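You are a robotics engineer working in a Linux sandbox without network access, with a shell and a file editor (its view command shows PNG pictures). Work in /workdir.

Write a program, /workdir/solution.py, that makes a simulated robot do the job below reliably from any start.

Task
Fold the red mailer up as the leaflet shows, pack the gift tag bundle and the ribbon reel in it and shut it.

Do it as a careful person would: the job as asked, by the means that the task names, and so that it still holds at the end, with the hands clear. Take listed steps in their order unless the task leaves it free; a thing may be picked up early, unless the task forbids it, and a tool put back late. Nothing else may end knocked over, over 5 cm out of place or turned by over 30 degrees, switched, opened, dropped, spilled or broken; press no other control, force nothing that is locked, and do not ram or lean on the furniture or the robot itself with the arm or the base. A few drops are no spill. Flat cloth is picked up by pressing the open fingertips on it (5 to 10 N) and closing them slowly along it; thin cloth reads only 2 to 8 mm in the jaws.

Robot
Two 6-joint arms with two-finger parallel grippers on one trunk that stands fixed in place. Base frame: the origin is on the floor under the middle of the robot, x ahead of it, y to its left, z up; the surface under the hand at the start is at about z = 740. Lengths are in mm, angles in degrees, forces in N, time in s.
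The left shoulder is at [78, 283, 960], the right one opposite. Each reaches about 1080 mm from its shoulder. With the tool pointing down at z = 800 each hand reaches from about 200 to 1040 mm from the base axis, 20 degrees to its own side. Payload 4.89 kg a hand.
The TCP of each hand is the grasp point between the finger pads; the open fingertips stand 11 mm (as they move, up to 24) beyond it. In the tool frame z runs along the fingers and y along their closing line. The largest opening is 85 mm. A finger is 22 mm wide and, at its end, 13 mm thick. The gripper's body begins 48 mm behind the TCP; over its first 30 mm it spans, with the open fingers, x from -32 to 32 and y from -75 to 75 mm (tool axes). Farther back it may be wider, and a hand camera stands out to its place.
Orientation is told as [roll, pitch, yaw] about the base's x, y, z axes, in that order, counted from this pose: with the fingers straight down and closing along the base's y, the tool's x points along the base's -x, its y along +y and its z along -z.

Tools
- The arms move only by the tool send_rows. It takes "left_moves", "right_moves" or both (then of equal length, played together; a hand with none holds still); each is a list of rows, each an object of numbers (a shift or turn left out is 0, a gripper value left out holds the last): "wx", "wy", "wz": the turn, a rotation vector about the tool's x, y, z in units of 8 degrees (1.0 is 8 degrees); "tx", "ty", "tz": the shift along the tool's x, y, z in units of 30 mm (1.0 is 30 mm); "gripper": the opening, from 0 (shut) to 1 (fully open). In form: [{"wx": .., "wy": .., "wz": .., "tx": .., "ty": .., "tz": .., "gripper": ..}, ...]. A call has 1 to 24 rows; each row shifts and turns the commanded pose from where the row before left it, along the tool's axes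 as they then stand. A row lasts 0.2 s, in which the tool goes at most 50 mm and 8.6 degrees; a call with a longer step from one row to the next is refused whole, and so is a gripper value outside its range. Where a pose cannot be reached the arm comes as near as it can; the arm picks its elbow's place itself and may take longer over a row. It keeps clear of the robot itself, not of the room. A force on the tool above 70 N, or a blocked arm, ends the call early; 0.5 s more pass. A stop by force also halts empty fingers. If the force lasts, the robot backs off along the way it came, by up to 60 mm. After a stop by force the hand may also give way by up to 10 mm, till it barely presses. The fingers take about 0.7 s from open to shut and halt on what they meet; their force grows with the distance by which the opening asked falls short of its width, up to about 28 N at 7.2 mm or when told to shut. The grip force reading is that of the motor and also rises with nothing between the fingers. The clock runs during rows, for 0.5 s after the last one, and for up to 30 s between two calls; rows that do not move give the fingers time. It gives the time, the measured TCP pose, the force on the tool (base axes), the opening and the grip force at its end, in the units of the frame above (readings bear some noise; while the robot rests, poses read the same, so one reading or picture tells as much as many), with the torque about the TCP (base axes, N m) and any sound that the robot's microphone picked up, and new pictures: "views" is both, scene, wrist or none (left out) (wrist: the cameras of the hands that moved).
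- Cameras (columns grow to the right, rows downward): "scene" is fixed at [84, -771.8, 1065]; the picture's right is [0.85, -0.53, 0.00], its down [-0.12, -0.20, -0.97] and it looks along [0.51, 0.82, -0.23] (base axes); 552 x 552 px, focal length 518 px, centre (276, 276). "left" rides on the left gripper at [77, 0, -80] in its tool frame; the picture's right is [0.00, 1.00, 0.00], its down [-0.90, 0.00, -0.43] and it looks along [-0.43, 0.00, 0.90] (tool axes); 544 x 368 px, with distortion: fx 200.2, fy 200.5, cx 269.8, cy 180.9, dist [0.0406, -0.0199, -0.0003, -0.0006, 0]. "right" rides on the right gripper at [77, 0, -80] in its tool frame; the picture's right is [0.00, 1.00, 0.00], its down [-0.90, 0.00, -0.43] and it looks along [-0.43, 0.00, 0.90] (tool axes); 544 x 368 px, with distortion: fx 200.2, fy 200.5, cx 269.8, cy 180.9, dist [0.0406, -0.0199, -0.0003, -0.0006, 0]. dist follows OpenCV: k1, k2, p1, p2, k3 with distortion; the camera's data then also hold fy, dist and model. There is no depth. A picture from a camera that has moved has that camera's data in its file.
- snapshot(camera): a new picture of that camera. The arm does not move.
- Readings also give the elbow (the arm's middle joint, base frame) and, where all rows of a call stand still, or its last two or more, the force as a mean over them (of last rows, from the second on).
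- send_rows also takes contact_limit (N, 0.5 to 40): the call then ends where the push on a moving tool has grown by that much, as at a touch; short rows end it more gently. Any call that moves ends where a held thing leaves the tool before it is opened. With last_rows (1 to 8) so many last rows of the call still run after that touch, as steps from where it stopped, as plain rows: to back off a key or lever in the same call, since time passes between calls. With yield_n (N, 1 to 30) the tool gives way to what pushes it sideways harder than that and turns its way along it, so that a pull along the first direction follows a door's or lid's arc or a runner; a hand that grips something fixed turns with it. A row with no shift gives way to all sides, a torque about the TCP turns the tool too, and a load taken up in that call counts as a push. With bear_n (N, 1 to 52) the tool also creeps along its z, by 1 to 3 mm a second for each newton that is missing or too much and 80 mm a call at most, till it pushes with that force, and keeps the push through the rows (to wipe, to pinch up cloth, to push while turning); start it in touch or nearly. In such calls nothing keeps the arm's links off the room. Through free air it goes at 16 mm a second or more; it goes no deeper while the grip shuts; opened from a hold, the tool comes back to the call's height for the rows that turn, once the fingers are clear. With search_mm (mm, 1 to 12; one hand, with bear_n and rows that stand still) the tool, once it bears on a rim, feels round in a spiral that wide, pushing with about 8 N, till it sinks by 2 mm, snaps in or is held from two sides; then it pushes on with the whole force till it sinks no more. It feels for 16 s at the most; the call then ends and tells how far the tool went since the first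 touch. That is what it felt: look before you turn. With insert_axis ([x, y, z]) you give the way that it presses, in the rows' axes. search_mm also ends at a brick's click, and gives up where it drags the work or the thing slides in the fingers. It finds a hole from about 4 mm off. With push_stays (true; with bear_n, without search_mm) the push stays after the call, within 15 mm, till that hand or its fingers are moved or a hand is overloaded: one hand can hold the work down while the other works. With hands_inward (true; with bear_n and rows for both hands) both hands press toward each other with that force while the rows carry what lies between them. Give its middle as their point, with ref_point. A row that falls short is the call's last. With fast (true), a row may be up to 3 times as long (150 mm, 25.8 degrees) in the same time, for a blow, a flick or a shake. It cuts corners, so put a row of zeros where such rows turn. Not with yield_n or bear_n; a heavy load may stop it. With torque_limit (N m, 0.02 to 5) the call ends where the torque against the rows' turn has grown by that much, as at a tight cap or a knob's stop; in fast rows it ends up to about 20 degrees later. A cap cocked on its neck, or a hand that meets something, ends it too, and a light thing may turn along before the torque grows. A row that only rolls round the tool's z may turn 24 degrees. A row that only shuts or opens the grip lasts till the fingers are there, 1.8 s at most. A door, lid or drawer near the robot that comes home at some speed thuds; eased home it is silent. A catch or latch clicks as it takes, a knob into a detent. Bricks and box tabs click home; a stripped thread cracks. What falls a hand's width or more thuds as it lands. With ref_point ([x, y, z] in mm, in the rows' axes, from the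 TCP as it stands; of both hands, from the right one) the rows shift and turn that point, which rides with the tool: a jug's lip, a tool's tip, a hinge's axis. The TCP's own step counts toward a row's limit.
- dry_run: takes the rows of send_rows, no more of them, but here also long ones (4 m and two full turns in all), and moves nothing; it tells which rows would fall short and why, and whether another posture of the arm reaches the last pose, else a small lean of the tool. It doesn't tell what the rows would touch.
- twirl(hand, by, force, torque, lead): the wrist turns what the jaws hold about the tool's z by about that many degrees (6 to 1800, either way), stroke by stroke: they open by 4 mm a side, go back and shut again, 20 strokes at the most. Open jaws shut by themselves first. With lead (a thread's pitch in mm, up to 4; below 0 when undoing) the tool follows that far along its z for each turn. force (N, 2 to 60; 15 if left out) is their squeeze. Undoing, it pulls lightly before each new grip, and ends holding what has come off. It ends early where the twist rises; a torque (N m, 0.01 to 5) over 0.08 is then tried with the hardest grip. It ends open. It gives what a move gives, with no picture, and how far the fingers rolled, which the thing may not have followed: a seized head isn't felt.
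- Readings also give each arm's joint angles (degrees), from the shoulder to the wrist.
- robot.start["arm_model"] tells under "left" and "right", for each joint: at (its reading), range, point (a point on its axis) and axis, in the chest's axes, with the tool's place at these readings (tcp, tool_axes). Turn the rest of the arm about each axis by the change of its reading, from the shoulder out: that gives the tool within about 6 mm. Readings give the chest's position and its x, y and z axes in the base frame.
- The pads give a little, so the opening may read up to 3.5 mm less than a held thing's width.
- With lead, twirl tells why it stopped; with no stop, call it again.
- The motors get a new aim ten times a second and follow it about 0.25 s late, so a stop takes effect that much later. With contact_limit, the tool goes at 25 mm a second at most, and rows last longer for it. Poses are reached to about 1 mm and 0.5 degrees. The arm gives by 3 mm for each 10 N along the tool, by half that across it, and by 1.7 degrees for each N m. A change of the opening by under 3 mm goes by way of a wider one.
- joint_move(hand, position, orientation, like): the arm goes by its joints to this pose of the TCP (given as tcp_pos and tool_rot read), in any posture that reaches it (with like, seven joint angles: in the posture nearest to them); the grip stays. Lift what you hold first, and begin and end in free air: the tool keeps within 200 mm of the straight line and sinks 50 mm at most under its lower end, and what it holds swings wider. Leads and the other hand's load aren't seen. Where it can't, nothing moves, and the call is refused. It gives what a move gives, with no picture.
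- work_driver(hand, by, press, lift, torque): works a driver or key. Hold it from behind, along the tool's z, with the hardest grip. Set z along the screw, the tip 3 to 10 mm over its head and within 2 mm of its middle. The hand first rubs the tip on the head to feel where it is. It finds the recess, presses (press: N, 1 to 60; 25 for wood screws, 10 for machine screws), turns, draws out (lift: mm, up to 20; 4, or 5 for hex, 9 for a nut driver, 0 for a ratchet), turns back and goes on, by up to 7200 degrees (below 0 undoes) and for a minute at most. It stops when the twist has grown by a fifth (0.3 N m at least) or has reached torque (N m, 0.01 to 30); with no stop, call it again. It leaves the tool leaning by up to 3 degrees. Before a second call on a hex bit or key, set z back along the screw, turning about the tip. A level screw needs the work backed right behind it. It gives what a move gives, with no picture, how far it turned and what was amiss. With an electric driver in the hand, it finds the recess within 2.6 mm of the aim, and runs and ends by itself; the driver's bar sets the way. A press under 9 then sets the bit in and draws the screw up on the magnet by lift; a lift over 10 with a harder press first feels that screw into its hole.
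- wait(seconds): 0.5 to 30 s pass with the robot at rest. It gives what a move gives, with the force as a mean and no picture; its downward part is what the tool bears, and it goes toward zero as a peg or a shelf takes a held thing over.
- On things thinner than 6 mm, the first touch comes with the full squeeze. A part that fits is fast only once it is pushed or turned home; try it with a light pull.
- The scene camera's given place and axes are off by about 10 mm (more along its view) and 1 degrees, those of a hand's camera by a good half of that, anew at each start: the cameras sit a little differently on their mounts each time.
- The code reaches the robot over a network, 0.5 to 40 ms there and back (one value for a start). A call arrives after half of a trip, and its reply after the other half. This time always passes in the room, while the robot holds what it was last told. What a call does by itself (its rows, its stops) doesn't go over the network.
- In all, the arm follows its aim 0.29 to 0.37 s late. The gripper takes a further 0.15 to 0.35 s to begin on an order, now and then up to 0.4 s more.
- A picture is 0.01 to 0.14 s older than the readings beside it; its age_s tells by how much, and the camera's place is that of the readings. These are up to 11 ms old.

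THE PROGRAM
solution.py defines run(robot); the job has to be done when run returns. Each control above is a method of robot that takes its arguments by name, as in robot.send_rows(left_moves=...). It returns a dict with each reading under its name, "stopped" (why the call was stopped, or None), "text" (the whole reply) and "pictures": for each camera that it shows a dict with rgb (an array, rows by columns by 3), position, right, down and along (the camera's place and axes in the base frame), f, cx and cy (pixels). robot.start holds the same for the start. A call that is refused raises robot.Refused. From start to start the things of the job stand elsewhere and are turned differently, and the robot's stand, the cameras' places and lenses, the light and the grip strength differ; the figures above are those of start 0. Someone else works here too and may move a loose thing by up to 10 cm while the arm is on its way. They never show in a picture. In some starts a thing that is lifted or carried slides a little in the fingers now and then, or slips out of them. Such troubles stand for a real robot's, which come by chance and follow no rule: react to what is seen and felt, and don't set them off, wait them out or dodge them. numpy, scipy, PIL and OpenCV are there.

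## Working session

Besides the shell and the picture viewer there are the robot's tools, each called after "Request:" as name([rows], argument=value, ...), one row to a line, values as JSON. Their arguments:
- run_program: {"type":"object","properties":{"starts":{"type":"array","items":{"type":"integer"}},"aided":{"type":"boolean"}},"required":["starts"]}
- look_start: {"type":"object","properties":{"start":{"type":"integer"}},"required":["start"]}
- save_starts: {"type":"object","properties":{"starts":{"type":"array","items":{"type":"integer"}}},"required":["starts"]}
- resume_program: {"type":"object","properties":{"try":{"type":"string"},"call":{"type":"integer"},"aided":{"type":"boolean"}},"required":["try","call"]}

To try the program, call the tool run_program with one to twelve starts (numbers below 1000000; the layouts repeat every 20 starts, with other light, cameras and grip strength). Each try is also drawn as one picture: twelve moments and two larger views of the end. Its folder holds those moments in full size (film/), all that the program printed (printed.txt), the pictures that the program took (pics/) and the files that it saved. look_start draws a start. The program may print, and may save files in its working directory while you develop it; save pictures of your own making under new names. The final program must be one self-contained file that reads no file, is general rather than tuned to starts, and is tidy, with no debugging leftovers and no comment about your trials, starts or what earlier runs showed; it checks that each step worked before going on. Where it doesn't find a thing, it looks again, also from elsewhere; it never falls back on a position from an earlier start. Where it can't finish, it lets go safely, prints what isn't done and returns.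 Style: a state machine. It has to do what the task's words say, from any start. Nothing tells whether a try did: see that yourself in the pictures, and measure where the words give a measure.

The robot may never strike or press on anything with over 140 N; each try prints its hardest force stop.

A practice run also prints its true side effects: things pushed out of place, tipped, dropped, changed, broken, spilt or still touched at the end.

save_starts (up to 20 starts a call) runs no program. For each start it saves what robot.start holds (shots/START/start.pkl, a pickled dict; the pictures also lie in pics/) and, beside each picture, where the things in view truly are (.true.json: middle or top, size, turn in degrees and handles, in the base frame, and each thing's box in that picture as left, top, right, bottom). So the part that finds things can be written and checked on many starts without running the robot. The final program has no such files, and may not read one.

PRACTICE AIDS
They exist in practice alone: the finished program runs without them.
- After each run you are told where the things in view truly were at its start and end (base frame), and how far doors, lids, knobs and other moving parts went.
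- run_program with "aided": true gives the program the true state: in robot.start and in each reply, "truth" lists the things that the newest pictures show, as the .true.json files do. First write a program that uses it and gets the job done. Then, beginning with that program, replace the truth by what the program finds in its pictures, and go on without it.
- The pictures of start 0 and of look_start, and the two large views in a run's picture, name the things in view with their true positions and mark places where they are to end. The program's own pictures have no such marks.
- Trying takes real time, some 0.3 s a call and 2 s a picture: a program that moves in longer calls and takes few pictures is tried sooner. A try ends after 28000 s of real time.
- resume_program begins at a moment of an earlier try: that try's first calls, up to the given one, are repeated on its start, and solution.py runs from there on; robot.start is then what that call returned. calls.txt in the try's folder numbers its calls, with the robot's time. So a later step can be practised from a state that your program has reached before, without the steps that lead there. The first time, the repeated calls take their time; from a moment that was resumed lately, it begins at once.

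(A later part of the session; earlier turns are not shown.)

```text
truly, parts that move: red mailer left lid wing turns from 90 (shut) to 0 (open) degrees: 0 at the start, 0 to 162.7 on the way, 95.8 at the end; red mailer left back ear turns from 90 (shut) to 0 (open) degrees: 0 at the start, -11.4 to 147.9 on the way, 89.5 at the end; red mailer left inner wall turns from 90 (shut) to 0 (open) degrees: -0 at the start, -0 to 155.7 on the way, 93.1 at the end; red mailer front wall turns from 90 (shut) to 0 (open) degrees: 0 at the start, 0 to 148.5 on the way, 88.8 at the end; red mailer left wall top turns from 90 (shut) to 0 (open) degrees: -0 at the start, -1.1 to 87.9 on the way, 86.2 at the end; red mailer lid turns from 90 (shut) to 0 (open) degrees: -0 at the start, -28 to 91.1 on the way, 91 at the end; red mailer tuck flap turns from 90 (shut) to 0 (open) degrees: -0 at the start, -0.5 to 106 on the way, 88.6 at the end; red mailer left outer wall turns from 90 (shut) to 0 (open) degrees: -0 at the start, -2.4 to 90.5 on the way, 89.5 at the end
The mailer is packed and shut.

start 87: the program ran to its end; ended at 965 s after 409 calls; force stops 0; side effects: none; picture: runs/058_start87/film.png
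truly, at the start (base frame, mm): red mailer middle [718.0, 35.0, 741.0], turned -174.0 degrees; gift tag bundle middle [708.0, 229.0, 748.0], turned -11.0 degrees; red mailer inside top [718.0, 31.0, 742.0], turned -174.0 degrees; ribbon reel middle [673.0, -324.0, 749.0], turned -169.0 degrees; red mailer tuck flap middle [744.0, -197.0, 741.0], turned to -0.0 degrees (shut 90.0, open 0.0); red mailer right lid wing middle [643.0, -133.0, 741.0], turned to 0.0 degrees (shut 90.0, open 0.0); red mailer front wall middle [709.0, 114.0, 741.0], turned to 0.0 degrees (shut 90.0, open 0.0); red mailer lid middle [735.0, -122.0, 741.0], turned to -0.0 degrees (shut 90.0, open 0.0); red mailer right front ear middle [609.0, 101.0, 741.0], turned to -0.0 degrees (shut 90.0, open 0.0); red mailer left front ear middle [809.0, 124.0, 741.0], turned to -0.0 degrees (shut 90.0, open 0.0); red mailer right back ear middle [627.0, -54.0, 741.0], turned to 0.0 degrees (shut 90.0, open 0.0); red mailer left lid wing middle [829.0, -113.0, 741.0], turned to 0.0 degrees (shut 90.0, open 0.0); red mailer back wall middle [727.0, -44.0, 741.0], turned to -0.0 degrees (shut 90.0, open 0.0); red mailer right outer wall middle [609.0, 23.0, 741.0], turned to -0.0 degrees (shut 90.0, open 0.0); red mailer left outer wall middle [827.0, 47.0, 741.0], turned to -0.0 degrees (shut 90.0, open 0.0); red mailer right wall top middle [578.0, 19.0, 741.0], turned to -0.0 degrees (shut 90.0, open 0.0)
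truly, at the end (base frame, mm): red mailer middle [541.0, -13.0, 741.0], turned -94.0 degrees; gift tag bundle middle [544.0, 13.0, 750.0], turned 8.0 degrees; red mailer tuck flap middle [496.0, -10.0, 865.0], turned to 28.6 degrees (shut 90.0, open 0.0); red mailer left lid wing middle [550.0, 59.0, 814.0], turned to 92.2 degrees (shut 90.0, open 0.0); red mailer left wall top middle [546.0, 66.0, 798.0], turned to 85.7 degrees (shut 90.0, open 0.0); red mailer lid middle [560.0, -14.0, 829.0], turned to 57.3 degrees (shut 90.0, open 0.0); red mailer right lid wing middle [541.0, -83.0, 814.0], turned to 94.8 degrees (shut 90.0, open 0.0); red mailer left outer wall middle [546.0, 68.0, 770.0], turned to 89.5 degrees (shut 90.0, open 0.0); red mailer left inner wall middle [546.0, 63.0, 771.0], turned to 93.6 degrees (shut 90.0, open 0.0); red mailer left back ear middle [578.0, 64.0, 770.0], turned to 89.4 degrees (shut 90.0, open 0.0); red mailer left front ear middle [515.0, 68.0, 769.0], turned to 89.4 degrees (shut 90.0, open 0.0); red mailer right wall top middle [536.0, -91.0, 798.0], turned to 84.8 degrees (shut 90.0, open 0.0); red mailer front wall middle [488.0, -9.0, 769.0], turned to 85.8 degrees (shut 90.0, open 0.0); red mailer right front ear middle [505.0, -89.0, 769.0], turned to 89.4 degrees (shut 90.0, open 0.0); red mailer right inner wall middle [536.0, -88.0, 771.0], turned to 94.5 degrees (shut 90.0, open 0.0); red mailer right outer wall middle [535.0, -93.0, 770.0], turned to 89.5 degrees (shut 90.0, open 0.0)
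truly, parts that move: red mailer tuck flap turns from 90 (shut) to 0 (open) degrees: -0 at the start, -0 to 106.1 on the way, 28.6 at the end; red mailer right lid wing turns from 90 (shut) to 0 (open) degrees: 0 at the start, 0 to 161.6 on the way, 94.8 at the end; red mailer front wall turns from 90 (shut) to 0 (open) degrees: 0 at the start, 0 to 147.3 on the way, 85.8 at the end; red mailer lid turns from 90 (shut) to 0 (open) degrees: -0 at the start, -28.3 to 92.8 on the way, 57.3 at the end; red mailer right front ear turns from 90 (shut) to 0 (open) degrees: -0 at the start, -16.7 to 157.7 on the way, 89.4 at the end; red mailer left front ear turns from 90 (shut) to 0 (open) degrees: -0 at the start, -16.7 to 159.7 on the way, 89.4 at the end; red mailer right back ear turns from 90 (shut) to 0 (open) degrees: 0 at the start, -12.3 to 152.8 on the way, 89.4 at the end; red mailer left lid wing turns from 90 (shut) to 0 (open) degrees: 0 at the start, 0 to 157.3 on the way, 92.2 at the end
crease_flap: the arm was stopped: stopped in row 24 (right hand): the arm was blocked (forearm on something outside); the commanded pose is now the me
Not done: tuck_flap and the steps after it.
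```

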